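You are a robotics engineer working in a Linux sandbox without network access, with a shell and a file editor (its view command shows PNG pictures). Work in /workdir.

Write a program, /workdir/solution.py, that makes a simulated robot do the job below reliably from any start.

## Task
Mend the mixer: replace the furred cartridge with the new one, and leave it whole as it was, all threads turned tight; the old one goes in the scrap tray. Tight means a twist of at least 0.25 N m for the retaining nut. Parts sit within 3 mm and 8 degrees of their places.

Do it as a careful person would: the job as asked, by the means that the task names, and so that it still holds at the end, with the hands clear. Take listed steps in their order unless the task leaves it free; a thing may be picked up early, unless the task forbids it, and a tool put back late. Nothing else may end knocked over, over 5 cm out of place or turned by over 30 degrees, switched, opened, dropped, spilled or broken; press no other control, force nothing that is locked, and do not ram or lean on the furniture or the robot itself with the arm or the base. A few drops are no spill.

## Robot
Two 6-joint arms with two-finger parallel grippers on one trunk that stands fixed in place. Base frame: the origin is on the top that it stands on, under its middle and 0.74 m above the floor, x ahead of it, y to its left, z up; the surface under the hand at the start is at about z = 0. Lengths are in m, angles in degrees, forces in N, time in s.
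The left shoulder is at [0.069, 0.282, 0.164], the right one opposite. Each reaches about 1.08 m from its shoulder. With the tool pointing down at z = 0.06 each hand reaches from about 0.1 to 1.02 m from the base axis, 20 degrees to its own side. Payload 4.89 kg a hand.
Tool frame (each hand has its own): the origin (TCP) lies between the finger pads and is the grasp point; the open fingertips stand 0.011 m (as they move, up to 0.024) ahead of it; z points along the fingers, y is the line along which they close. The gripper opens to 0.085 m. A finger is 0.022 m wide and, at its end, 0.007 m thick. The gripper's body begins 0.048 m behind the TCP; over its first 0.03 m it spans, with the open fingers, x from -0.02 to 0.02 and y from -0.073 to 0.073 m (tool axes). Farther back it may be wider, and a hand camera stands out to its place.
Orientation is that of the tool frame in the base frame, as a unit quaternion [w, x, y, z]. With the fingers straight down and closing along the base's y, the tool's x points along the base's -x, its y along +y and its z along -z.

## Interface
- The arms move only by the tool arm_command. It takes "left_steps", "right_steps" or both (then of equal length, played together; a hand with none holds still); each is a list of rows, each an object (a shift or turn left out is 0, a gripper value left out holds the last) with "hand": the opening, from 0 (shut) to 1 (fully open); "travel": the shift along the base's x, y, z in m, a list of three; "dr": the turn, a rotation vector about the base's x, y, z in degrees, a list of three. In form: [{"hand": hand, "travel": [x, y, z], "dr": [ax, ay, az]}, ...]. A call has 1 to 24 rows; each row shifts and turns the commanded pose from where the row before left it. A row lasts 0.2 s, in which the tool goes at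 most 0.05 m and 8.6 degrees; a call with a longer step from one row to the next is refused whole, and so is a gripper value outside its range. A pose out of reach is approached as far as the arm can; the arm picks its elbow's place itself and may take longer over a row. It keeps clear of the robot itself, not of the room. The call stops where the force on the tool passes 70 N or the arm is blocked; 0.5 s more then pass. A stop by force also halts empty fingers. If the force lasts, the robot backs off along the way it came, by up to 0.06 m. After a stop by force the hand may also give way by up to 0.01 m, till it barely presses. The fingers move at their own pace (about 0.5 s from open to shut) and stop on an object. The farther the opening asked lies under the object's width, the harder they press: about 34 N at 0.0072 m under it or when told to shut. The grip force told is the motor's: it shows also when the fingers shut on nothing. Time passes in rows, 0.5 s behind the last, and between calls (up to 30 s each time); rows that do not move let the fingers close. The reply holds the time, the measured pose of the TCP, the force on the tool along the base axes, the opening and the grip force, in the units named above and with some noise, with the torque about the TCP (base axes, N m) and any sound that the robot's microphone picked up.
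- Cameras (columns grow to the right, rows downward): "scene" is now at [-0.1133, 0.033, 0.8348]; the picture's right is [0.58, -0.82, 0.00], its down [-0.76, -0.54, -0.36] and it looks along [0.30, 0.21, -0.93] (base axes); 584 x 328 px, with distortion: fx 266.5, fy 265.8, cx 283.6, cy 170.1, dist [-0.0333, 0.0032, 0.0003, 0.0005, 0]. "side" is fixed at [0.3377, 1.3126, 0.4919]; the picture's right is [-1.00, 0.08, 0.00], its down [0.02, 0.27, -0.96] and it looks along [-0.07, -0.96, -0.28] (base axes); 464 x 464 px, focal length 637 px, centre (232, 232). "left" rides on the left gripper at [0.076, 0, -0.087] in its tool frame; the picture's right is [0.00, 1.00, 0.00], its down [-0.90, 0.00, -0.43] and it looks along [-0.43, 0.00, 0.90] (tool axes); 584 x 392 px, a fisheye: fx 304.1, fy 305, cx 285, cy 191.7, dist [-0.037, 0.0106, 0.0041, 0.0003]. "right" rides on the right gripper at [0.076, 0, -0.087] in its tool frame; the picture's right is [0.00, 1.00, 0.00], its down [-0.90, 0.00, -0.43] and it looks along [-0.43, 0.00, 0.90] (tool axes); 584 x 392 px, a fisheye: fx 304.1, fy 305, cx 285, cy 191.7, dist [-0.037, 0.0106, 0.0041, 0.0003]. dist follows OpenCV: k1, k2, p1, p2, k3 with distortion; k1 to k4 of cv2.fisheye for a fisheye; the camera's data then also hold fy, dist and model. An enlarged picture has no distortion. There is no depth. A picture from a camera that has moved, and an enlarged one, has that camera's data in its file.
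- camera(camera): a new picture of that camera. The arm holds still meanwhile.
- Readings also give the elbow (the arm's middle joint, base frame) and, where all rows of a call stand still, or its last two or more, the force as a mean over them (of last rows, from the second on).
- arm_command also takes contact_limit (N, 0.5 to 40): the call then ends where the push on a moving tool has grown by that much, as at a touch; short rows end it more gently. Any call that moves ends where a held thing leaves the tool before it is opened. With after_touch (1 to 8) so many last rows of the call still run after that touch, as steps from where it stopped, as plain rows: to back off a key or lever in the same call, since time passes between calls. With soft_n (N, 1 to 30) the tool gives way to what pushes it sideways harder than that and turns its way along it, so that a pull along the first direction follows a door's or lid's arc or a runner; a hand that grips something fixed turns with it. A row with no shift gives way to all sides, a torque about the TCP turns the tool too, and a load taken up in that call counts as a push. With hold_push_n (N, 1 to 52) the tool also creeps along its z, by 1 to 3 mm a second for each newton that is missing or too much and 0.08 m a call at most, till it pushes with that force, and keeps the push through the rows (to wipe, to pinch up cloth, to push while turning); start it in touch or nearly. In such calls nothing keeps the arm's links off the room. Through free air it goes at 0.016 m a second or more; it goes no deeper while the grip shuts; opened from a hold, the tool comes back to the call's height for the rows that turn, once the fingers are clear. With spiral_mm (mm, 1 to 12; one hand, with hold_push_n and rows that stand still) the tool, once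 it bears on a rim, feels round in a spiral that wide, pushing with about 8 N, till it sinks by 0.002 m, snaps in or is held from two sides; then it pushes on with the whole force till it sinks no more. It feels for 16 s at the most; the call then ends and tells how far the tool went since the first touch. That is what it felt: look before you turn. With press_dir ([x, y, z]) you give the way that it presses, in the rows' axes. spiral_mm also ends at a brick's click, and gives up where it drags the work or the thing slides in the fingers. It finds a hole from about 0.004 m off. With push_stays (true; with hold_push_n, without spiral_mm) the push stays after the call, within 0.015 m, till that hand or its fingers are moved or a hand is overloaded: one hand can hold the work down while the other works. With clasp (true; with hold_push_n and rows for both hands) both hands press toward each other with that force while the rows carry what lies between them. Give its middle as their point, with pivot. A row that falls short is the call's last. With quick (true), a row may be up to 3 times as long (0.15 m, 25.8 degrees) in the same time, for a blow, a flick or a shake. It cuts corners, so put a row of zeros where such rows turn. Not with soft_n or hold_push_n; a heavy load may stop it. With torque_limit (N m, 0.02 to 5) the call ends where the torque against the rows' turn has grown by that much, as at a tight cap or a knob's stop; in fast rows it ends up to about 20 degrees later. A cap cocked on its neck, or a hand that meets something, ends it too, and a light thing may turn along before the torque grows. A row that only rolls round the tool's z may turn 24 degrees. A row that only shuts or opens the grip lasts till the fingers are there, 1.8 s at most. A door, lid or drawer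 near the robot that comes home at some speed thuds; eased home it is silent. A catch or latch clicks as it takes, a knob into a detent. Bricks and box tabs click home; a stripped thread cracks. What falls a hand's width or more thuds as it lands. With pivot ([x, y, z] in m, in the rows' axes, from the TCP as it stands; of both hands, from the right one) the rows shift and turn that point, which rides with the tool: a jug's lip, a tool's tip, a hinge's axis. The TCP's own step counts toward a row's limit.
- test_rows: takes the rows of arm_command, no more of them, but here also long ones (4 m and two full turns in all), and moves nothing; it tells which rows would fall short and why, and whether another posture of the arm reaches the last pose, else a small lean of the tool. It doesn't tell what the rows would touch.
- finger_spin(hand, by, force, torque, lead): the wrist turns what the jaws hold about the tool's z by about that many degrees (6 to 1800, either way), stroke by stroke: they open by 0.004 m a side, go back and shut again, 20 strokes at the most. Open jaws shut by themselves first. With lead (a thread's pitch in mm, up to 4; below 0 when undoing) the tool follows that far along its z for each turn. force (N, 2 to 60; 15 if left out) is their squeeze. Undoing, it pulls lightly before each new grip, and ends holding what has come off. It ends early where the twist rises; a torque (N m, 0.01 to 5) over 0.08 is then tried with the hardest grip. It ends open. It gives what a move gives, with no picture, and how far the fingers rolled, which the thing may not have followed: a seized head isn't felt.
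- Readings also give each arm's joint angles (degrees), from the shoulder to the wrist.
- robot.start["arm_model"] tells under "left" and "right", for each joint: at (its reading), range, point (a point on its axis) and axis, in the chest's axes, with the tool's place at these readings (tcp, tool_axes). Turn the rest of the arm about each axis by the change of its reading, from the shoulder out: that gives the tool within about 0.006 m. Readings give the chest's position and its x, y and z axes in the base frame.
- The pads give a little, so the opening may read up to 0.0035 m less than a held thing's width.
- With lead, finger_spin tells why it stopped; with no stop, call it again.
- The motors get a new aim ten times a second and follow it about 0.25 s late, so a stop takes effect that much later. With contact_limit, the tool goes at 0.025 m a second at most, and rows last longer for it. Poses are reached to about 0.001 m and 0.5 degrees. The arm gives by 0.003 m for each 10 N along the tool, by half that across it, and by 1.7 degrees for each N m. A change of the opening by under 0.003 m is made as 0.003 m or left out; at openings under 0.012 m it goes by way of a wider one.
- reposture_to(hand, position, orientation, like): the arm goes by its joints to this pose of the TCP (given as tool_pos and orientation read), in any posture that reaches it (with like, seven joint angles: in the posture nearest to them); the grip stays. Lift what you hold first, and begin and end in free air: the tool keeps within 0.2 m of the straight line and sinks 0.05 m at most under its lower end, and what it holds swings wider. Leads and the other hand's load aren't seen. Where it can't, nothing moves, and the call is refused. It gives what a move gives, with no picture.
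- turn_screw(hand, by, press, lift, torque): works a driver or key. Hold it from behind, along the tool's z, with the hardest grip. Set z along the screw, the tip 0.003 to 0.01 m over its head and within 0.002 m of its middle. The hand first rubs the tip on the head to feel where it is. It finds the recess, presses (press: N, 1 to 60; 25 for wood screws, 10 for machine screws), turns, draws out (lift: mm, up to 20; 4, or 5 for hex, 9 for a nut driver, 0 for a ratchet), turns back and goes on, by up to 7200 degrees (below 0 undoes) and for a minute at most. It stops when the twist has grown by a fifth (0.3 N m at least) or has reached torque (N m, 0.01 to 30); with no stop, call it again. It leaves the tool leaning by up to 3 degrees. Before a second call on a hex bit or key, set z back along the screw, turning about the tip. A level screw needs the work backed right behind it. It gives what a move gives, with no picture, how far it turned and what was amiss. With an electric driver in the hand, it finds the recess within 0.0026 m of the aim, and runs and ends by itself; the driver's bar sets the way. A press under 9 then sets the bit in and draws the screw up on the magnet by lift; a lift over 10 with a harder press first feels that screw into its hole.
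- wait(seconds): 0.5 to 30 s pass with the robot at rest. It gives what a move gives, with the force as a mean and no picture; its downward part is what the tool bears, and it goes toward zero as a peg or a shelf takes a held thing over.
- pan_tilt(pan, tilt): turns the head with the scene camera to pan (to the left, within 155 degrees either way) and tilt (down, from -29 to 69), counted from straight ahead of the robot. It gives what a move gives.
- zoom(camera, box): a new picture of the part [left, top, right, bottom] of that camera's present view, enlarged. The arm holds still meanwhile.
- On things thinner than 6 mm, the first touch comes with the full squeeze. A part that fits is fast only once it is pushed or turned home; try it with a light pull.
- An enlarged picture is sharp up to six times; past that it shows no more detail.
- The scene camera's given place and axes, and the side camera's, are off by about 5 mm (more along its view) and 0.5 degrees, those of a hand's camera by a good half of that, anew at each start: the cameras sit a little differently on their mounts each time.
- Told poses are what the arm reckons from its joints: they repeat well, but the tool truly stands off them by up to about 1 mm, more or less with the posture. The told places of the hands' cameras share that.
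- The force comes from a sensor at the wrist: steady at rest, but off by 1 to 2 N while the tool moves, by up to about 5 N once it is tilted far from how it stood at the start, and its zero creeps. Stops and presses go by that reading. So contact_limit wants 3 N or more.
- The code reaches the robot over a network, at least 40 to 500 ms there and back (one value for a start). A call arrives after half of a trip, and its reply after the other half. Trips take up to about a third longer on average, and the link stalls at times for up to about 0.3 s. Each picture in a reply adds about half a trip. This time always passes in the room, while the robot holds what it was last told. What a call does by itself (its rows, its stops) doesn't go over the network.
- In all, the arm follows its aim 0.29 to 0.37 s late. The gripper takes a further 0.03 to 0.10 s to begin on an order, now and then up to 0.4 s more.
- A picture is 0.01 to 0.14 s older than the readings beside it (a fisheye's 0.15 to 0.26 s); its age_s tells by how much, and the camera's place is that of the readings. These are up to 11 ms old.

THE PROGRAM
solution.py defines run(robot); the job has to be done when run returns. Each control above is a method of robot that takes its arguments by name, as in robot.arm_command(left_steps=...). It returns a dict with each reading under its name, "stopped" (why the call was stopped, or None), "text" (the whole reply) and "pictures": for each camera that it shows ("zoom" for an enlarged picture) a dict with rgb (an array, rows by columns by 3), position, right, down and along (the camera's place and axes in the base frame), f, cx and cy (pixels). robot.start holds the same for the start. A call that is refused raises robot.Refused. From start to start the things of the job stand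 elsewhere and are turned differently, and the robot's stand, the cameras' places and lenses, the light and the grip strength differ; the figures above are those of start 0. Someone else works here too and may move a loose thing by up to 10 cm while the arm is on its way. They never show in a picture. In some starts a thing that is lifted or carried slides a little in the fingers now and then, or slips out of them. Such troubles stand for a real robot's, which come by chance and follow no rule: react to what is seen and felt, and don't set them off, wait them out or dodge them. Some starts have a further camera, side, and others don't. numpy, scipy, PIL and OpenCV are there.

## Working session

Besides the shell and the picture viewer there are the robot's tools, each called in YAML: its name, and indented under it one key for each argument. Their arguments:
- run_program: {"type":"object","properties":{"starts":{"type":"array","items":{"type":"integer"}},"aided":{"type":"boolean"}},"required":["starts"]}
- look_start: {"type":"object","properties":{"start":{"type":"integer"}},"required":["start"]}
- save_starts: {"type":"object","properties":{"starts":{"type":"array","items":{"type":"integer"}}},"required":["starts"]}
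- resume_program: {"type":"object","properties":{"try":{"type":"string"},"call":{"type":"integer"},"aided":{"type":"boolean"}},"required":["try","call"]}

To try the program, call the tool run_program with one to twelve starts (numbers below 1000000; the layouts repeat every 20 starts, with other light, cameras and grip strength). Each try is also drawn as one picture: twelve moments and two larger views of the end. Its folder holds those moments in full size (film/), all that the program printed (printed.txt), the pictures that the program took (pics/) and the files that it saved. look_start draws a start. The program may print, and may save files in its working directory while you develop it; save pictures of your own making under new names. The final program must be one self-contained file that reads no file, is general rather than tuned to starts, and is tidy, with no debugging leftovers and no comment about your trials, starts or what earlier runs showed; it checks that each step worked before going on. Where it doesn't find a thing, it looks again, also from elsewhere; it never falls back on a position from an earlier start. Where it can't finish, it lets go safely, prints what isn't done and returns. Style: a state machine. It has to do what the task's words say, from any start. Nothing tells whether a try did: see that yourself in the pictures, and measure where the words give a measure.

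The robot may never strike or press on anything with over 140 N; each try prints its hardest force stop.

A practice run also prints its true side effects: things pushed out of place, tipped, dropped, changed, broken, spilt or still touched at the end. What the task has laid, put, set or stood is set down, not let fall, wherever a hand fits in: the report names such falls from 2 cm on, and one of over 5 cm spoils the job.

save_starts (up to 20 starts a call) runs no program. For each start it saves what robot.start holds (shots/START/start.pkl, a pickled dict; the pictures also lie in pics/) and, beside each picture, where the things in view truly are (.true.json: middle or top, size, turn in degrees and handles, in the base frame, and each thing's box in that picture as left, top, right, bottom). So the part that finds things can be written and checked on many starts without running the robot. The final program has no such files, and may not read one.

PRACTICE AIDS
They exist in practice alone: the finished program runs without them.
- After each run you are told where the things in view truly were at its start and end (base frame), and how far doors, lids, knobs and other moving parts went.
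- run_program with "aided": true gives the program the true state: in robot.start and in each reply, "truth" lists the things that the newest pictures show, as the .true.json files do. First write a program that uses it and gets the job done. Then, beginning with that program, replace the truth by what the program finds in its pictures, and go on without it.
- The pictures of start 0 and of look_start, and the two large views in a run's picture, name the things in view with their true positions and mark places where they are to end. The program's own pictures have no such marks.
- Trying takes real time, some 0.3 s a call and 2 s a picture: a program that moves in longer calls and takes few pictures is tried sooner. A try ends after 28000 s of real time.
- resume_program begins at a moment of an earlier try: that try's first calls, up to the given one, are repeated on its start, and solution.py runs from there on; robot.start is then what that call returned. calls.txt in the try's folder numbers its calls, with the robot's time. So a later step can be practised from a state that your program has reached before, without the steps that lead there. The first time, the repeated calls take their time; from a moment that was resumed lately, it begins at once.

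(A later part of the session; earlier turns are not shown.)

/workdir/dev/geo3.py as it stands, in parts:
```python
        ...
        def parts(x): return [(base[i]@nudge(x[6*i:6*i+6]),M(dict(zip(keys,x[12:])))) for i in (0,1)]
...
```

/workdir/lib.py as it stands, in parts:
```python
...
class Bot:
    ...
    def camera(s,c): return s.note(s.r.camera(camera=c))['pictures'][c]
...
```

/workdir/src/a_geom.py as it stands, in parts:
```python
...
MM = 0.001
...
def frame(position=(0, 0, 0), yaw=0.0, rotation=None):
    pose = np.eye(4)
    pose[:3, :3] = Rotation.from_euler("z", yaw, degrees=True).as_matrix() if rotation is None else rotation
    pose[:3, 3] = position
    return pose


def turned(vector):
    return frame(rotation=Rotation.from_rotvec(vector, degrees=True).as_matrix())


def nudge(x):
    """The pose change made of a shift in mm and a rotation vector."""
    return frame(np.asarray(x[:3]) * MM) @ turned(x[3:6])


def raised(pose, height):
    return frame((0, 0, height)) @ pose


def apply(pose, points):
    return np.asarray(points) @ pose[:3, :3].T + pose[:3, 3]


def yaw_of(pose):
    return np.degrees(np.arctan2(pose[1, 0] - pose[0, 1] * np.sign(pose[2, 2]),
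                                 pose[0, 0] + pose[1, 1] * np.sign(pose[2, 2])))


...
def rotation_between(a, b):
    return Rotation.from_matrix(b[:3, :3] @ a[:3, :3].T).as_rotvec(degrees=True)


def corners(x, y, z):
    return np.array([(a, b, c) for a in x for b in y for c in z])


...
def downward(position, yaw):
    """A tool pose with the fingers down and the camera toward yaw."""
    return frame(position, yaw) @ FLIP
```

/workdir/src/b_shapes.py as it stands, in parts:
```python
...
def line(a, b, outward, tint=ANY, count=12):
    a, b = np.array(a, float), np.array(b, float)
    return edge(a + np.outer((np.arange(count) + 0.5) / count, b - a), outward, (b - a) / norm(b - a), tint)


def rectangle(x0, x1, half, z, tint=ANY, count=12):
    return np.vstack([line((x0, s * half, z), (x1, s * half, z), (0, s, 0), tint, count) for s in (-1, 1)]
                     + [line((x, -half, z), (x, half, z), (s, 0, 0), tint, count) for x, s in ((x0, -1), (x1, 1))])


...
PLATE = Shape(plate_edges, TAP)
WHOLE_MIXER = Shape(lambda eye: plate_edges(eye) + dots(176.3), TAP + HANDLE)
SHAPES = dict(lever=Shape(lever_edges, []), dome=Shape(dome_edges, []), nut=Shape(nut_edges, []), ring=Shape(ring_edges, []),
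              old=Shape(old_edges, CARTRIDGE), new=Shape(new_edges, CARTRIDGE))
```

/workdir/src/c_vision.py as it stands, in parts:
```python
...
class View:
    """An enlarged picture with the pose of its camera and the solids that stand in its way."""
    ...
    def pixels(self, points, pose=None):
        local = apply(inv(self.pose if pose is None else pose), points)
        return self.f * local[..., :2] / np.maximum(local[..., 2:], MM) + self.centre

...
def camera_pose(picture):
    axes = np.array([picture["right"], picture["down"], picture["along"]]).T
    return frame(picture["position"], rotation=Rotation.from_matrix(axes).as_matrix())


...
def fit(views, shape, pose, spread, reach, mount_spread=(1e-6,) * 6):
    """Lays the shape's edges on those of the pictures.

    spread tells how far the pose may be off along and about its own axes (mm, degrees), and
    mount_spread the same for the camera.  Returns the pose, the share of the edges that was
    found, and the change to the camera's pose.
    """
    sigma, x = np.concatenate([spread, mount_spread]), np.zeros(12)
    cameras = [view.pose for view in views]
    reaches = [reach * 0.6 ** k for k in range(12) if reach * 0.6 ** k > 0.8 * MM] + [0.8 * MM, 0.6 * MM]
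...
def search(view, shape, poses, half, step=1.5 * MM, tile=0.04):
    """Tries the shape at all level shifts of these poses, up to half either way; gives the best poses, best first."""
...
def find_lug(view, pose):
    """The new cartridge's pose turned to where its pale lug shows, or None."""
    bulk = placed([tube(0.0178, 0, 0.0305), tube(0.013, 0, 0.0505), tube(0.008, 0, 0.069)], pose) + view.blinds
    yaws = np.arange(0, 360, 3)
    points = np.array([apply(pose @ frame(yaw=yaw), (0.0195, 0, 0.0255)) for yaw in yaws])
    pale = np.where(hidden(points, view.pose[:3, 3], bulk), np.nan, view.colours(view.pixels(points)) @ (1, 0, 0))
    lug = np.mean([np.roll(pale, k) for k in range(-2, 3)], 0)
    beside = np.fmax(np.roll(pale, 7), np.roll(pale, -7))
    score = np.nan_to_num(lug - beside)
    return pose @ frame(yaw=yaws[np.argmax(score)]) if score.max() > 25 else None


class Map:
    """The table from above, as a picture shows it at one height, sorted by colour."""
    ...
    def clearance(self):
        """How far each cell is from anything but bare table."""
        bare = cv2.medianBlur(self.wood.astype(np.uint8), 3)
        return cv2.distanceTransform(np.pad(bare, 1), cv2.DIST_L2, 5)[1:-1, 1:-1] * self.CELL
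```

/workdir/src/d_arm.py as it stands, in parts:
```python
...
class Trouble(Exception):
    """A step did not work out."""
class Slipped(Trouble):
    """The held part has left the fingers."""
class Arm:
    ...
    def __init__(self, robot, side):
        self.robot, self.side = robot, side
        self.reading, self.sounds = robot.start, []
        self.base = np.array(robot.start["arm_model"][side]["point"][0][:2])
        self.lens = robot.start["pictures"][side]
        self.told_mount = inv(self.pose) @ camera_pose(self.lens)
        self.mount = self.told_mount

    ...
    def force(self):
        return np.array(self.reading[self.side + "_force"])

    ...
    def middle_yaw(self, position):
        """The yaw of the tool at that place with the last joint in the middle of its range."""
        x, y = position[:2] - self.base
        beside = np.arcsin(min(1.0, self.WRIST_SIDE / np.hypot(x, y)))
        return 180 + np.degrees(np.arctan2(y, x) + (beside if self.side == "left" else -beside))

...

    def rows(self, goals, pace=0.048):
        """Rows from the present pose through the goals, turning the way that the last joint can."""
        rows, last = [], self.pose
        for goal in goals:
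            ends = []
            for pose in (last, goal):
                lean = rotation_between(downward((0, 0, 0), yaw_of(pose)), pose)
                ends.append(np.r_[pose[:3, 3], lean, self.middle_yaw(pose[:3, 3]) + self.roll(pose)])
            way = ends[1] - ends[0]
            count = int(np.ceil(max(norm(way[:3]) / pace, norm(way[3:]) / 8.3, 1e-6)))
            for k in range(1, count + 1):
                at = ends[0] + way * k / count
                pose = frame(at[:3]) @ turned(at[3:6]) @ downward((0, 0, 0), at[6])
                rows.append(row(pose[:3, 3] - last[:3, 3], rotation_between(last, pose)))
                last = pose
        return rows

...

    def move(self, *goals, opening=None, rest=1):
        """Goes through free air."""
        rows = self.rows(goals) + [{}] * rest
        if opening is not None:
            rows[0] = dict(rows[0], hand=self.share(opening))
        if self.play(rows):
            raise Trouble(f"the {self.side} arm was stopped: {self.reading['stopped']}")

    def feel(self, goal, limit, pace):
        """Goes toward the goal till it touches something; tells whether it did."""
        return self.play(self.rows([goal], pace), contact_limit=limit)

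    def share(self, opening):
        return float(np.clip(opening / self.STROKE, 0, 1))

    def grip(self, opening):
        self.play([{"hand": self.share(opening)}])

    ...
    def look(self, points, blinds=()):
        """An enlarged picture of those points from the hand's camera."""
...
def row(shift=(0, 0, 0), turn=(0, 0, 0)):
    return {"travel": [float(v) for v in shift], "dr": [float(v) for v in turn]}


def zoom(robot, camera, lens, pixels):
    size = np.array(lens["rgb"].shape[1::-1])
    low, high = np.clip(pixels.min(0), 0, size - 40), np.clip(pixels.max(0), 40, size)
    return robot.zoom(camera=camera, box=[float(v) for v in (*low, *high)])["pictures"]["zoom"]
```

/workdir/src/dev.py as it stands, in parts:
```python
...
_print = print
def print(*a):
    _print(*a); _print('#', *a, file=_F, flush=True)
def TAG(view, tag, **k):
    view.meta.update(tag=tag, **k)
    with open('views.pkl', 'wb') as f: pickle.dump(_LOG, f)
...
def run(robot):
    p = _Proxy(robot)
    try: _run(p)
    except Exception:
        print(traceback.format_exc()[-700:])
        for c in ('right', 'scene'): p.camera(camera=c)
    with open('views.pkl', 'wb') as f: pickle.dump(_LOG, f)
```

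```bash
cd /workdir; python3 - <<'E'
s=open('src/d_arm.py').read()
a=s.index('    def rows(self');b=s.index('    def move(self')
s=s[:a]+'''    def way(self, start, goal, pace=0.048):
        """Poses a row apart from start to goal, turning the way that the last joint can."""
        ends = [np.r_[pose[:3, 3], rotation_between(downward((0, 0, 0), yaw_of(pose)), pose),
                      self.middle_yaw(pose[:3, 3]) + self.roll(pose)] for pose in (start, goal)]
        change = ends[1] - ends[0]
        count = int(np.ceil(max(norm(change[:3]) / pace, norm(change[3:]) / 8.3, 1e-6)))
        return [frame(at[:3]) @ turned(at[3:6]) @ downward((0, 0, 0), at[6]) for at in np.linspace(*ends, count + 1)]

    def rows(self, goals, pace=0.048):
        poses = [self.pose]
        for goal in goals:
            poses += self.way(poses[-1], goal, pace)[1:]
        return [row(b[:3, 3] - a[:3, 3], rotation_between(a, b)) for a, b in zip(poses, poses[1:])]

    def play(self, rows, **options):
        """Plays the rows; tells whether a touch or a twist has ended them."""
        for first in range(0, len(rows), 24):
            self.reading = self.robot.arm_command(**{self.side + "_steps": rows[first:first + 24]}, **options)
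            text, stopped = self.reading["text"], self.reading["stopped"]
            self.sounds += [line[7:] for line in text.splitlines() if line.startswith("heard: ")]
            if self.load and self.opening < self.load.width - 2.5 * MM:
                raise Slipped(f"the {self.load.name} has left the fingers")
            if "out of reach" in text:
                raise Trouble(f"the {self.side} arm fell short")
            if stopped:
                return True
        return False

'''+s[b:]
s=s.replace('''        self.reading, self.sounds = robot.start, []''','''        self.reading, self.sounds, self.load = robot.start, [], None''')
s=s.replace('''    def share(self''','''    def shift(self, height):
        """Goes up or down a little, whatever holds it, and settles."""
        self.play([row((0, 0, height / 2))] * 2 + [{}] * 2)

    def spin(self, angle, lead=0.0, pace=24, **options):
        """Turns about the upright, rising by lead for each turn; tells whether a twist has ended it."""
        count = int(np.ceil(max(abs(angle) / pace, 1e-6)))
        return self.play([row((0, 0, lead * angle / 360 / count), (0, 0, angle / count))] * count + [{}], **options)

    def share(self''')
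open('src/d_arm.py','w').write(s)
E
cat > src/e_job.py <<'E'
# ----------------------------------------------------------------------------- the job

class Part:
    """A part of the mixer.  Heights count from its underside, the seat from the table."""

    def __init__(self, name, shape, width, height, grip, squeeze, seat, entry, nose=0.0):
        self.name, self.shape, self.width, self.height, self.squeeze = name, shape, width * MM, height * MM, squeeze * MM
        self.seat, self.entry, self.nose = seat * MM, entry * MM, nose * MM
        self.grasp = downward((0, 0, grip * MM), 0)
        radius = max(self.width / 2, 0.018)
        self.box = corners((-radius, max(radius, self.nose)), (-radius, radius), (0, self.height))


LEVER = Part("lever", SHAPES["lever"], width=48, height=33, grip=25.6, squeeze=10, seat=151, entry=16, nose=93)
DOME = Part("dome", SHAPES["dome"], width=52, height=33, grip=28, squeeze=10, seat=115, entry=34)
NUT = Part("nut", SHAPES["nut"], width=47, height=22, grip=24, squeeze=10, seat=119, entry=30)
RING = Part("ring", SHAPES["ring"], width=33, height=8, grip=24.5, squeeze=5, seat=129, entry=20)
OLD = Part("old cartridge", SHAPES["old"], width=24, height=68, grip=57, squeeze=5, seat=99, entry=28, nose=20)
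NEW = Part("new cartridge", SHAPES["new"], width=24, height=68, grip=57, squeeze=5, seat=99, entry=28, nose=20)

OVER_MIXER = 0.235
TRAY_FLOOR = 0.004
PITCH = 0.0015
PLATE_BOX = corners((-0.08, 0.12), (-0.085, 0.085), (0.014,))
HAND = np.vstack([corners((-0.012, 0.012), (-0.05, 0, 0.05), (0.024,)), corners((-0.03, 0.03), (-0.08, 0.08), (-0.015,)),
                  corners((0.05, 0.11), (-0.03, 0.03), (-0.055,))])


def grown(points, margin):
    return points + margin * np.sign(points - points.mean(0)) * (1, 1, 0)


class Job:
    def __init__(self, robot):
        self.robot, self.left, self.arm = robot, Arm(robot, "left"), Arm(robot, "right")
        self.steps = [(part, "off") for part in (LEVER, DOME, NUT, RING, OLD)] + [(part, "on") for part in (NEW, RING, NUT, DOME, LEVER)]
        self.places, self.spots = {}, {}

    @property
    def part(self):
        return self.steps[0][0]

    # ---- ways

    def shortfall(self, pose):
        """How much higher the tool has to be there to clear the mixer and the loose parts."""
        points = HAND if self.arm.load is None else np.vstack([HAND, apply(self.held, self.arm.load.box)])
        x, y, z = apply(inv(self.mixer) @ pose, points).T
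        stack = 0.186 if self.steps[:1] in ([], [(LEVER, "off")]) and self.arm.load is None else 0.168
        beside = np.hypot(x - np.clip(x, 0, 0.11), y) < 0.05
        tops = np.where(np.hypot(x, y) < 0.06, stack, np.where(beside, 0.113 if stack < 0.18 else stack, 0.04))
        for part in (OLD, NEW):
            if part in self.places and part is not self.arm.load:
                tops = np.maximum(tops, 0.073 * (norm(apply(pose, points)[:, :2] - self.places[part][:2, 3], axis=1) < 0.05))
        return max(0.0, np.max(tops + 0.008 - z))

    def travel(self, goal, opening=None, rest=1):
        """Goes to the goal in an arch over what stands in the way."""
        poses, arch = self.arm.way(self.arm.pose, goal, pace=0.01), []
        for k, pose in enumerate(poses):
            lift = self.shortfall(pose)
            while len(arch) > 1 and ((arch[-1][1] - arch[-2][1]) * (k - arch[-1][0])
                                     <= (lift - arch[-1][1]) * (arch[-1][0] - arch[-2][0])):
                arch.pop()
            arch.append((k, lift))
        self.arm.move(*[raised(poses[k], lift) for k, lift in arch if lift > 0], goal, opening=opening, rest=rest)

    def over_mixer(self):
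        self.travel(self.mixer @ downward((0, 0, OVER_MIXER), 0), rest=2)
        view = self.arm.look(apply(self.mixer, np.vstack([PLATE_BOX, (0, 0, 0.17)])))
        pose, quality, _ = fit([view], PLATE, self.mixer, (5, 5, 0.3, 0.01, 0.01, 3), 0.008)
        TAG(view, 'mixer', pose=pose); d = inv(self.mixer) @ pose; LOG('  mixer', round(quality, 2), (d[:3, 3] * 1000).round(2), round(yaw_of(d), 2))
        if quality < 0.6:
            raise Trouble("the mixer is not where it was")
        self.mixer = raised(pose, self.mixer[2, 3] - pose[2, 3])

    def seat(self, part):
        return self.mixer @ frame((0, 0, part.seat))

    # ---- looks

    def see_held(self):
        part = self.arm.load
        view = self.arm.look(apply(self.arm.pose @ self.held, grown(part.box.clip(None, (0.04, 1, 1)), 0.012)))
        guess = view.tool @ self.held
        pose, quality, _ = fit([view], part.shape, guess, (2, 0.5, 2, 0.3, 3, 3 if part.nose else 0.01), 0.002)
        if quality < 0.7:
            starts = [guess @ part.grasp @ nudge((x, 0, z, 0, pitch, 0)) @ inv(part.grasp)
                      for x in (-3, 3) for z in (0, 5, 10) for pitch in (-12, -4, 4, 12)]
            pose, quality, _ = max((fit([view], part.shape, start, (3, 0.5, 3, 0.3, 5, 5 if part.nose else 0.01), 0.004)
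                                    for start in starts), key=lambda f: f[1])
        d = part.grasp @ inv(view.tool) @ pose
        TAG(view, 'held ' + part.name, pose=pose); LOG('  held', round(quality, 2), (d[:3, 3] * 1000).round(2), rotation_between(np.eye(4), d).round(1))
        if quality < 0.5:
            raise Trouble(f"the {part.name} is not seen in the fingers")
        self.held = inv(view.tool) @ pose

    def see_loose(self, part, around, half):
        view = self.arm.look(apply(around, grown(part.box, half + 0.01)))
        turns = range(0, 360, 10) if part is LEVER else (0, 30, 60) if part.nose else (0,)
        found = search(view, part.shape, [around @ frame(yaw=turn) for turn in turns], half)
        spread = (2, 2, 0.3, 0.1, 0.1, 6 if part.nose else 0.01)
        pose, quality, _ = max((fit([view], part.shape, f[1], spread, 0.002) for f in found[:3]), key=lambda f: f[1])
        if part is NEW and quality > 0.5:
            pose = find_lug(view, pose)
            pose, quality, _ = (around, 0, 0) if pose is None else fit([view], part.shape, pose, spread, 0.0015)
        TAG(view, 'loose ' + part.name, pose=pose); LOG('  loose', round(found[0][0], 2), round(quality, 2), (pose[:3, 3] * 1000).round(1), round(yaw_of(pose), 1))
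        return frame([*pose[:2, 3], around[2, 3]], yaw_of(pose)) if quality > 0.6 else None

    def see_seated(self, part):
        view = self.arm.look(apply(self.seat(part), grown(part.box.clip(None, (0.04, 1, 1)), 0.012)))
        pose, quality, _ = fit([view], part.shape, self.seat(part), (0.3, 0.3, 3, 0.5, 0.5, 3 if part.nose else 0.01), 0.003)
        d = inv(self.seat(part)) @ pose
        TAG(view, 'seated ' + part.name, pose=pose, seat=self.seat(part)); LOG('  seated', round(quality, 2), (d[:3, 3] * 1000).round(2), rotation_between(np.eye(4), d).round(1))

    # ---- grips

    def take(self, part, pose):
        arm, goal = self.arm, pose @ part.grasp
        arm.move(raised(goal, part.height - part.grasp[2, 3] + 0.035), opening=part.width + 0.016, rest=0)
        if arm.feel(goal, 8, 0.005):
            raise Trouble(f"the fingers met something on their way to the {part.name}")
        self.close(part)
        self.held = inv(arm.pose) @ pose

    def close(self, part):
        self.arm.grip(part.width - part.squeeze)
        if abs(self.arm.opening - part.width) > 2.5 * MM:
            raise Trouble(f"the fingers have missed the {part.name}")
        self.arm.load = part

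    def release(self):
        part, self.arm.load = self.arm.load, None
        self.arm.grip(part.width + 0.016)

    def pull(self):
        arm = self.arm
        arm.shift(0.0036)
        axis = arm.pose[:3, 0]
        for rock in (0.7, 1.2, 1.8, 2.5, 3.2):
            if arm.force[2] > -5:
                return
            there, back = row(turn=axis * rock), row(turn=-axis * rock)
            arm.play([there, {}, back, back, {}, there, {}, {}])
        if arm.force[2] < -5:
            raise Trouble(f"the {arm.load.name} does not come off")

    def regrip(self, roll):
        self.release()
        self.arm.spin(roll - self.arm.roll(self.arm.pose))
        self.close(NUT)

    def unscrew(self):
        arm = self.arm
        arm.spin(24, PITCH, 8)
        for stroke in range(7):
            if stroke:
                self.regrip(-150)
            arm.spin(138 - arm.roll(arm.pose), PITCH)
            if stroke >= 3:
                arm.shift(0.0025)
                if arm.force[2] > -4:
                    return
                arm.shift(-0.0025)
        raise Trouble("the nut does not come off")

    def screw(self):
        arm, turn = self.arm, 0
        for stroke in range(7):
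            if stroke:
                self.regrip(138)
            start, brisk = arm.roll(arm.pose), np.clip(1030 - turn, 0, 288)
            stiff = brisk > 0 and arm.spin(-brisk, PITCH, torque_limit=0.25)
            if not stiff and brisk < 280:
                stiff = arm.spin(brisk - 288, PITCH, 6, torque_limit=0.2)
            turn += start - arm.roll(arm.pose)
            LOG('  screwed', round(turn), stiff, arm.twist, arm.force)
            for _ in range(12 * stiff):
                arm.play([row(turn=(0, 0, -2)), {}, {}])
                if abs(arm.twist) > 0.4:
                    return
        raise Trouble("the nut does not get tight")

    def press_home(self):
        arm = self.arm
        arm.sounds.clear()
        for _ in range(10):
            arm.shift(-0.002)
            if arm.sounds or arm.force[2] > 48:
                break
        LOG('  pressed', arm.sounds, arm.force, round((arm.pose @ self.held)[2, 3] * 1000, 1))
        arm.shift(max(0, arm.force[2] - 3) / arm.STIFFNESS)

    # ---- states

    def park(self):
        left = self.left
        x, y = left.pose[:2, 3] - left.base
        places = [np.r_[left.base + 0.5 * frame(yaw=yaw)[:2, 0], 0.45] for yaw in np.linspace(np.degrees(np.arctan2(y, x)), 140, 6)[1:]]
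        left.move(*[downward(place, left.middle_yaw(place)) for place in places], rest=0)
        self.arm.move(downward((0.45, 0, 0.42), 180), rest=0)
        return self.survey

    def survey(self):
        self.robot.pan_tilt(pan=0, tilt=62)
        lens = self.robot.camera(camera="scene")["pictures"]["scene"]
        picture = zoom(self.robot, "scene", lens, View(lens, camera_pose(lens)).pixels(corners((0.05, 0.75), (-0.44, 0.58), (0,))))
        view = View(picture, camera_pose(picture)); TAG(view, 'survey')
        table = Map(view, 0.012)
        plate, score = table.rectangle(0.5 * table.blue + 0.5 * (table.seen & ~table.wood), 0.18, 0.15)
        fits = [fit([view], PLATE, plate @ frame(yaw=yaw) @ frame((-0.02, 0, 0)), (10, 10, 1, 0.1, 0.1, 5), 0.008) for yaw in (0, 180)]
        best = max(fits, key=lambda f: f[1])[0]
        self.mixer = frame([*best[:2, 3], 0], yaw_of(best))
        scrap, red = table.rectangle(table.red, 0.13, 0.12)
        spares, green = table.rectangle(table.green, 0.13, 0.12)
        LOG('survey', np.array([score, fits[0][1], fits[1][1], red, green]).round(2), self.mixer[:2, 3], round(yaw_of(self.mixer)))
        self.spots[OLD], self.places[NEW] = frame([*scrap[:2, 3], TRAY_FLOOR], 180), frame([*spares[:2, 3], TRAY_FLOOR], 180)
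        room, xy, taken = table.clearance(), table.xy, []
        distance = norm(xy - self.mixer[:2, 3], axis=-1)
        for part in (RING, NUT, DOME, LEVER):
            free = (room > 0.065) & (xy[..., 0] > self.mixer[0, 3] + 0.1) & (distance > 0.17) & (xy[..., 1] > -0.11)
            if part is LEVER:
                free &= np.roll(room, 20, 0) > 0.03
            for other in taken:
                for back in ((0, 0.04, 0.07) if part is LEVER else (0,)):
                    free &= norm(xy - (back, 0) - other, axis=-1) > 0.085 - back / 3
            if not free.any():
                raise Trouble("there is no room for the parts")
            taken.append(xy[free][np.argmin((distance - 2 * np.minimum(room, 0.1))[free])])
            self.spots[part] = frame([*taken[-1], 0], 180)
        LOG('spots', np.array(taken).round(3).tolist())
        return self.calibrate

    def calibrate(self):
        arm, views = self.arm, []
        top = self.mixer @ downward((0, 0, 0.25), 0)
        arm.move(raised(top, 0.05), top, rest=2)
        roll = arm.roll(top)
        for turn in (0, 72, -144) if abs(roll) < 95 else -np.sign(roll) * np.array([0, 72, 72]):
            if turn:
                arm.spin(turn)
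                arm.play([{}])
            views.append(arm.look(apply(self.mixer, np.vstack([PLATE_BOX, corners((-0.03, 0.03), (-0.03, 0.03), (0.18,))])))); TAG(views[-1], 'cal')
        self.mixer, quality, change = fit(views, WHOLE_MIXER, self.mixer, (15, 15, 0.1, 0.15, 0.15, 3), 0.018, (3, 3, 5, 0.4, 0.4, 0.4))
        LOG('cal', round(quality, 2), (change[:3, 3] * 1000).round(1), rotation_between(np.eye(4), change).round(2), self.mixer[:3, 3], round(yaw_of(self.mixer), 1))
        if quality < 0.6:
            raise Trouble("the mixer is not seen")
        arm.mount = arm.mount @ change
        arm.spin(roll - arm.roll(arm.pose))
        return self.next_step

    def next_step(self):
        if not self.steps:
            return None
        LOG('==', self.part.name, self.steps[0][1], self.arm.reading['time'])
        return self.unfasten if self.steps[0][1] == "off" else self.pick_up

    def unfasten(self):
        arm, part = self.arm, self.part
        self.over_mixer()
        self.see_seated(part)
        pose = self.seat(part)
        if part is NUT:
            arm.spin(-150 - arm.roll(arm.pose))
            pose = pose @ frame(yaw=yaw_of(arm.pose) - yaw_of(pose))
        self.take(part, pose)
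        if part in (LEVER, DOME):
            self.pull()
        if part is NUT:
            self.unscrew()
        if arm.feel(raised(arm.pose, 0.012), 8, 0.002):
            raise Trouble(f"the {part.name} is stuck")
        arm.move(raised(arm.pose, max(0.1685 - (arm.pose @ self.held)[2, 3], 0) + 0.008), rest=0)
        if part is NUT:
            arm.spin(arm.roll(self.spots[part] @ part.grasp) - arm.roll(arm.pose))
        return self.lay_down

    def lay_down(self):
        arm, part = self.arm, self.part
        spot = self.spots[part]
        if part is OLD:
            self.travel(spot @ downward((-0.03, 0, 0.2), 0))
            view = arm.look(apply(spot, corners((-0.15, 0.15), (-0.15, 0.15), (0,)))); TAG(view, 'scrap', pose=spot)
            table = Map(view, 0.03)
            tray, score = table.rectangle(table.red, 0.13, 0.12)
            LOG('  scrap', round(score, 2), tray[:2, 3], spot[:2, 3])
            if score < 0.6:
                raise Trouble("the scrap tray is not seen")
            spot = frame([*tray[:2, 3], TRAY_FLOOR], 180)
        self.travel(raised(spot, 0.03) @ inv(self.held))
        self.see_held()
        arm.move(raised(spot, 0.008) @ inv(self.held), rest=0)
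        if not arm.feel(raised(spot, -0.006) @ inv(self.held), 4, 0.001):
            raise Trouble(f"the {part.name} does not reach the table")
        pose = arm.pose @ self.held
        LOG('  laid', ((pose - spot)[:3, 3] * 1000).round(1))
        self.release()
        self.places[part] = frame([*pose[:2, 3], spot[2, 3]], yaw_of(pose))
        arm.move(raised(arm.pose, 0.045), rest=0)
        self.steps.pop(0)
        return self.next_step

    def pick_up(self):
        part = self.part
        pose = self.places[part]
        if part is NEW:
            self.travel(pose @ downward((-0.02, 0, 0.125), 0), opening=self.arm.STROKE, rest=2)
            pose = self.see_loose(part, pose, 0.06)
        if pose is not None:
            self.travel(pose @ downward((-0.01, 0, part.height + 0.045), 0), opening=self.arm.STROKE, rest=2)
            pose = self.see_loose(part, pose, 0.02)
        if pose is None:
            raise Trouble(f"the {part.name} is not where it was")
        self.take(part, pose)
        del self.places[part]
        self.arm.move(raised(self.arm.pose, 0.03), rest=0)
        return self.put_on

    def put_on(self):
        arm, part = self.arm, self.part
        self.over_mixer()
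        turn = 0
        if part is NUT:
            arm.spin(138 - arm.roll(arm.pose))
            turn = yaw_of(arm.pose) - yaw_of(self.mixer)
        self.see_held()
        goal = self.seat(part) @ frame(yaw=turn) @ inv(self.held)
        arm.move(raised(goal, 0.171 - part.seat), *([raised(goal, part.entry + 0.004)] if part.entry + 0.004 < 0.171 - part.seat else []))
        for attempt in range(4):
            touched = arm.feel(raised(goal, -0.004), 6 + 2 * attempt, 0.0015)
            LOG('  seat', touched, ((arm.pose - goal)[:3, 3] * 1000).round(1), arm.force)
            if arm.height - goal[2, 3] < (0.0065 if part is NUT else 0.003):
                return self.fasten
            arm.shift(0.002)
        raise Trouble(f"the {part.name} does not go on")

    def fasten(self):
        arm, part = self.arm, self.part
        if part in (DOME, LEVER):
            self.press_home()
        if part is NUT:
            self.screw()
        self.release()
        arm.move(raised(arm.pose, OVER_MIXER - arm.height), opening=None, rest=0)
        if part is NUT:
            arm.spin(arm.roll(self.mixer @ part.grasp) - arm.roll(arm.pose))
        self.steps.pop(0)
        self.over_mixer()
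        self.see_seated(part)
        return self.next_step

    def run(self):
        state = self.park
        while state:
            state = state()
        LOG('done', self.arm.reading['time'])


def run(robot):
    Job(robot).run()
E
python3 - <<'E'
s=open('/workdir/src/dev.py').read()
s=s.replace('''def TAG(view, tag, **k):
    view.meta.update(tag=tag, **k)''','''def LOG(*a): _print('#', *a, file=_F, flush=True)
def TAG(view, tag, **k):
    view.meta.update(tag=tag, **k)
    if hasattr(view, 'tool'): view.meta['tool'] = view.tool''')
s=s.replace('''        print(traceback.format_exc()[-700:])''','''        LOG(traceback.format_exc()[-700:]); print(traceback.format_exc().strip().split('\\n')[-1])''')
open('/workdir/src/dev.py','w').write(s)
E
cat > b.sh <<'E'
#!/bin/sh
cd /workdir/src; cat a_geom.py b_shapes.py c_vision.py d_arm.py e_job.py dev.py > ../solution.py; cd /tmp; python3 -m pyflakes /workdir/solution.py 2>/dev/null; python3 -m py_compile /workdir/solution.py
E
chmod +x b.sh; ./b.sh
```

```text
(no output)
```

run_program:
  starts: [0,7]
  aided: true

```text
start 0: the program ran to its end; ended at 220 s after 134 calls; force stops 0; side effects: none; picture: runs/022_start0/film.png
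truly, at the start (base frame, m): guest room mixer middle [0.234, 0.125, 0.064], turned -148.0 degrees; new cartridge middle [0.27, 0.379, 0.038], turned -87.0 degrees; dome cover middle [0.246, 0.104, 0.131], turned -148.0 degrees; tap lever middle [0.229, 0.133, 0.167], turned -148.0 degrees; scrap top [0.308, -0.1, 0.004], turned -106.0 degrees; mixer leaflet middle [0.474, 0.396, 0.133], turned -90.0 degrees; plant bay light switch middle [0.46, -0.455, 0.344], turned to 18.0 degrees (shut 0.0, open 18.0); scrap tray middle [0.308, -0.1, 0.015], turned -106.0 degrees
truly, at the end (base frame, m): guest room mixer middle [0.234, 0.124, 0.064], turned -149.0 degrees; new cartridge middle [0.246, 0.105, 0.133], turned -148.0 degrees; thrust ring middle [0.372, 0.079, 0.004], turned -108.0 degrees; retaining nut middle [0.467, -0.013, 0.011], turned 89.0 degrees; dome cover middle [0.512, 0.084, 0.016], turned -90.0 degrees; tap lever middle [0.451, -0.096, 0.016], turned -90.0 degrees; furred cartridge middle [0.306, -0.1, 0.038], turned -90.0 degrees; scrap top [0.308, -0.1, 0.004], turned -106.0 degrees; scrap tray middle [0.308, -0.1, 0.015], turned -106.0 degrees; spares tray middle [0.271, 0.379, 0.006], turned -87.0 degrees; mixer leaflet middle [0.474, 0.396, 0.133], turned -90.0 degrees
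truly, parts that move: plant bay light switch turns from 0 (shut) to 18 (open) degrees: 18 at the start, 18 to 18 on the way, 18 at the end
<run_path>.Slipped: the ring has left the fingers

start 7: the program ran to its end; ended at 72 s after 47 calls; force stops 0; side effects: mx dome is still touched; picture: runs/022_start7/film.png
truly, at the start (base frame, m): guest room mixer middle [0.223, 0.057, 0.064], turned -95.0 degrees; new cartridge middle [0.281, 0.402, 0.038], turned -75.0 degrees; dome cover middle [0.247, 0.055, 0.131], turned -95.0 degrees; tap lever middle [0.214, 0.058, 0.167], turned -95.0 degrees; scrap top [0.309, -0.146, 0.004], turned -56.0 degrees; plant bay light switch middle [0.46, -0.455, 0.344], turned to 18.0 degrees (shut 0.0, open 18.0); mixer leaflet middle [0.557, 0.447, 0.133], turned -94.0 degrees; scrap tray middle [0.309, -0.146, 0.015], turned -56.0 degrees; spares tray middle [0.282, 0.402, 0.006], turned -75.0 degrees
truly, at the end (base frame, m): guest room mixer middle [0.223, 0.056, 0.064], turned -95.0 degrees; new cartridge middle [0.281, 0.402, 0.038], turned -75.0 degrees; thrust ring middle [0.247, 0.054, 0.133], turned -95.0 degrees; retaining nut middle [0.247, 0.054, 0.13], turned -95.0 degrees; dome cover middle [0.247, 0.054, 0.132], turned -95.0 degrees; tap lever middle [0.448, 0.051, 0.016], turned -90.0 degrees; furred cartridge middle [0.246, 0.054, 0.133], turned -95.0 degrees; scrap top [0.309, -0.146, 0.004], turned -56.0 degrees; scrap tray middle [0.309, -0.146, 0.015], turned -56.0 degrees; spares tray middle [0.282, 0.402, 0.006], turned -75.0 degrees; shampoo miniature middle [0.0, -0.26, 0.009], turned -91.0 degrees; tape carton middle [0.26, -0.36, 0.021], turned -79.0 degrees
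truly, parts that move: plant bay light switch turns from 0 (shut) to 18 (open) degrees: 18 at the start, 18 to 18 on the way, 18 at the end
<run_path>.Trouble: the dome does not come off
```

```bash
cd /workdir; grep '^#' runs/022_start0/trace.txt | cut -c1-150 | head -60; grep -n -A22 '== ring on' runs/022_start0/trace.txt | cut -c1-250
```

```text
# survey [0.7  0.74 0.47 0.97 0.87] [0.2349 0.1036] 122
# spots [[0.428, 0.064], [0.468, -0.012], [0.512, 0.084], [0.484, -0.096]]
# cal 0.94 [ 2.9 -0.2  4.5] [-0.09  0.03 -0.09] [0.2468 0.105  0.    ] 121.4
# == lever off 25.5
#   mixer 0.98 [-0.13  0.36 -0.11] 0.02
#   seated 0.95 [0.04 0.   0.57] [ 0.3  0.3 -1. ]
#   held 0.91 [ 0.76 -0.02 -0.32] [ 0.  -0.7  0.6]
#   laid [0.1 0.2 0.8]
# == dome off 49.8
#   mixer 1.0 [-0.26 -0.05 -0.08] -0.01
#   seated 0.91 [-0.15  0.06  1.06] [ 0.  -0.2  0. ]
#   held 0.93 [0.59 0.02 1.08] [ 0.1 -0.5  0.1]
#   laid [-0.  -0.1  1.4]
# == nut off 72.2
#   mixer 1.0 [-0.14  0.09 -0.05] -0.05
#   seated 0.84 [0.19 0.06 0.67] [0.  0.3 0. ]
#   held 0.98 [-0.16 -0.   -0.38] [ 0.   0.1 -0. ]
#   laid [-0.  -0.6 -0.4]
# == ring off 133.0
#   mixer 1.0 [-0.14  0.21 -0.05] -0.11
#   seated 0.48 [ 0.05 -0.06  0.55] [-0.  0. -0.]
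#   held 0.88 [-0.14 -0.01  2.42] [ 0.   0.5 -0.1]
#   laid [-0.3 -0.2  1.5]
# == old cartridge off 153.0
#   mixer 1.0 [ 0.07 -0.29 -0.01] -0.01
#   seated 0.9 [-0.4   0.06  0.42] [-0.   0.1  0.1]
#   scrap 0.97 [ 0.308 -0.1  ] [ 0.304 -0.1  ]
#   held 0.84 [-0.47  0.04  0.61] [ 0.  -0.3 -0.1]
#   laid [-0.1  0.5  0.3]
# == new cartridge on 177.6
#   loose 0.83 0.85 [271.7 379.3   4.1] -176.7
#   loose 0.88 0.93 [271.8 378.9   4.3] -176.5
#   mixer 1.0 [-0.26  0.22 -0.  ] -0.01
#   held 0.88 [ 0.46  0.18 -0.33] [ 0.3  0.2 -0.2]
#   seat True [-0.3 -0.   0.4] [ 0.  -0.1  1.6]
#   mixer 1.0 [ 0.   -0.08 -0.21] -0.0
#   seated 0.96 [0.03 0.1  0.57] [-0.   0.2  0.4]
# == ring on 207.4
#   loose 0.94 0.9 [427.2  64.5   0. ] -179.8
# ~~~~~~^^
# <run_path>.Slipped: the ring has left the fingers
234:# == ring on 207.4
235- 126 arm_com r n=12 d=[ 190.8  -39.1 -181.7] r=[-0.1 -0.1 58.8] [85.0]  -> t=211.3 p=[0.4381, 0.0648, 0.0524] j6=39.4 F=[0.0, 0.0, 1.1] M=[0.02, 0.02, 0.03] w=0.0851 g=0.1
236- 127 zoom camera=right box=[165.88  96.22 388.11 274.66]
237-#   loose 0.94 0.9 [427.2  64.5   0. ] -179.8
238- 128 arm_com r n=1 d=[-10.9  -0.3  -9.4] r=[0.1 0.2 0. ] [49.0]  -> t=213.4 p=[0.4271, 0.0639, 0.0435] j6=39.8 F=[0.4, 0.4, 0.9] M=[-0.04, 0.07, 0.04] w=0.0492 g=0.1
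239- 129 arm_com r n=4 d=[  0.1   0.6 -19. ] r=[-0.5 -0.2  0. ]  contact_limit=8 -> t=215.0 p=[0.4273, 0.0649, 0.0242] j6=39.6 F=[0.4, -0.3, 1.3] M=[0.07, 0.07, 0.02] w=0.0492 g=0.1
240- 130 arm_com r n=1 d=[0 0 0] r=[0 0 0] [28.0]  -> t=216.2 p=[0.4273, 0.065, 0.0243] j6=39.6 F=[0.3, -0.2, 1.1] M=[0.06, 0.05, 0.02] w=0.0333 g=19.7
241-        true thrust ring [0.427, 0.065, 0.004] yaw -90.0 tilt 0
242- 131 arm_com r n=1 d=[ 0.  0. 30.] r=[-0.  0.  0.]   -> t=217.2 p=[0.427, 0.0646, 0.0549] j6=39.6 F=[0.0, 0.3, -0.3] M=[-0.02, 0.02, 0.01] w=0.0333 g=19.6
243-        true thrust ring [0.426, 0.065, 0.034] yaw -90.0 tilt 0
244- 132 arm_com r n=13 d=[-180.2   39.   180.1] r=[  0.2   0.2 -59.3]   -> t=219.3 p=[0.3358, 0.0846, 0.1882] j6=77.6 F=[-0.1, -0.4, 1.0] M=[0.06, 0.01, 0.02] w=0.0281 g=0.1
245-        STOP stopped in row 7 (right hand): the held thing left the tool; the commanded pose is now the measured one
246-        >> heard: thud
247-        true thrust ring [0.372, 0.079, 0.004] yaw -108.0 tilt 0
248-# ~~~~~~^^
249-  File "solution.py", line 606, in over_mixer
250-    self.travel(self.mixer @ downward((0, 0, OVER_MIXER), 0), rest=2)
251-    ~~~~~~~~~~~^^^^^^^^^^^^^^^^^^^^^^^^^^^^^^^^^^^^^^^^^^^^^^^^^^^^^^
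252-  File "solution.py", line 603, in travel
253-    self.arm.move(*[raised(poses[k], lift) for k, lift in arch if lift > 0], goal, opening=opening, rest=rest)
254-    ~~~~~~~~~~~~~^^^^^^^^^^^^^^^^^^^^^^^^^^^^^^^^^^^^^^^^^^^^^^^^^^^^^^^^^^^^^^^^^^^^^^^^^^^^^^^^^^^^^^^^^^^^^
255-  File "solution.py", line 487, in move
256-    if self.play(rows):
```

```bash
cd /workdir; grep '^#' runs/022_start7/trace.txt | cut -c1-150 | head -14;  grep -A34 '== dome off' runs/022_start7/trace.txt | cut -c1-220
```

```text
# survey [0.74 0.78 0.52 0.95 0.86] [0.2588 0.0485] 175
# spots [[0.44, -0.024], [0.36, 0.212], [0.44, 0.14], [0.48, 0.052]]
# cal 0.94 [1.1 2.1 2.3] [-0.11 -0.06 -0.05] [ 0.248   0.0558 -0.    ] 174.8
# == lever off 23.0
#   mixer 1.0 [-0.09  0.05 -0.12] 0.01
#   seated 1.0 [-0.05  0.01  0.49] [ 0.1  0.4 -0.9]
#   held 1.0 [ 2.32 -0.14  1.89] [-0.3 -1.3  0.1]
#   laid [0.2 0.2 1.5]
# == dome off 50.3
#   mixer 1.0 [ 0.19 -0.    0.05] -0.01
#   seated 0.95 [-0.13  0.04  0.89] [-0.  -0.3  0. ]
# Traceback (most recent call last):
# <run_path>.Trouble: the dome does not come off
# == dome off 50.3
  34 arm_com r n=10 d=[-233.8    3.3  164.8] r=[ 0.6  1.  -5. ]   -> t=53.1 p=[0.2475, 0.0559, 0.2354] j6=58.4 F=[0.7, 1.1, -0.2] M=[-0.14, 0.12, 0.0] w=0.064 g=0.1
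  35 zoom camera=right box=[197.8   14.76 370.42 197.06]
        true thrust ring [0.247, 0.055, 0.133] yaw -95.0 tilt 0
        true retaining nut [0.247, 0.055, 0.13] yaw -95.0 tilt 0
        true furred cartridge [0.246, 0.055, 0.133] yaw -95.0 tilt 0
#   mixer 1.0 [ 0.19 -0.    0.05] -0.01
  36 zoom camera=right box=[218.04 108.85 348.47 229.98]
#   seated 0.95 [-0.13  0.04  0.89] [-0.  -0.3  0. ]
  37 arm_com r n=2 d=[  0.   -0.2 -52.4] r=[ 0.1  0.1 -0.1] [68.0]  -> t=54.6 p=[0.248, 0.0563, 0.1827] j6=58.4 F=[0.3, 0.5, 0.5] M=[-0.06, 0.05, 0.01] w=0.068 g=0.3
  38 arm_com r n=8 d=[ -0.5  -0.6 -39.7] r=[ 0.1  0.1 -0.1]  contact_limit=8 -> t=57.0 p=[0.2471, 0.0553, 0.1428] j6=58.4 F=[-0.1, 0.4, 0.5] M=[-0.07, -0.01, 0.02] w=0.068 g=0.1
  39 arm_com r n=1 d=[0 0 0] r=[0 0 0] [42.0]  -> t=58.4 p=[0.2471, 0.0552, 0.1428] j6=58.4 F=[0.3, 0.5, 1.1] M=[-0.11, 0.04, 0.01] w=0.0521 g=63.5
        >> heard: pop
        true dome cover [0.247, 0.054, 0.131] yaw -95.0 tilt 0
  40 arm_com r n=4 d=[0.  0.  3.6] r=[0. 0. 0.]   -> t=60.0 p=[0.247, 0.0552, 0.1431] j6=58.4 F=[0.8, 1.0, -9.0] M=[-0.08, 0.03, 0.0] w=0.0521 g=63.4
        >> heard: snap
        true thrust ring [0.247, 0.054, 0.133] yaw -95.0 tilt 0
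        true retaining nut [0.247, 0.054, 0.13] yaw -95.0 tilt 0
        true dome cover [0.247, 0.054, 0.132] yaw -95.0 tilt 0
        true furred cartridge [0.246, 0.054, 0.133] yaw -95.0 tilt 0
  41 arm_com r n=8 d=[0. 0. 0.] r=[0. 0. 0.]   -> t=62.4 p=[0.247, 0.0552, 0.1431] j6=58.4 F=[0.5, 0.8, -9.2] M=[-0.07, 0.07, 0.01] w=0.0521 g=63.7
  42 arm_com r n=8 d=[0. 0. 0.] r=[0. 0. 0.]   -> t=64.8 p=[0.247, 0.0552, 0.1431] j6=58.4 F=[0.8, 0.8, -9.3] M=[-0.07, 0.1, 0.02] w=0.0521 g=63.5
  43 arm_com r n=8 d=[0. 0. 0.] r=[0. 0. 0.]   -> t=67.2 p=[0.247, 0.0552, 0.1431] j6=58.4 F=[1.7, 2.7, -10.2] M=[-0.16, 0.15, -0.02] w=0.0521 g=63.4
  44 arm_com r n=8 d=[0. 0. 0.] r=[0. 0. 0.]   -> t=69.5 p=[0.247, 0.0552, 0.1433] j6=58.3 F=[0.8, 0.3, -10.3] M=[0.01, 0.07, 0.01] w=0.0521 g=63.3
  45 arm_com r n=8 d=[0. 0. 0.] r=[0. 0. 0.]   -> t=71.9 p=[0.2471, 0.0549, 0.1441] j6=58.4 F=[1.0, 2.1, -7.4] M=[0.04, 0.11, 0.01] w=0.0521 g=63.7
        true guest room mixer [0.223, 0.056, 0.064] yaw -95.0 tilt 0
# Traceback (most recent call last):
  File "solution.py", line 950, in run
    try: _run(p)
         ~~~~^^^
  File "solution.py", line 897, in run
    Job(robot).run()
    ~~~~~~~~~~~~~~^^
  File "solution.py", line 892, in run
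    state = state()
```

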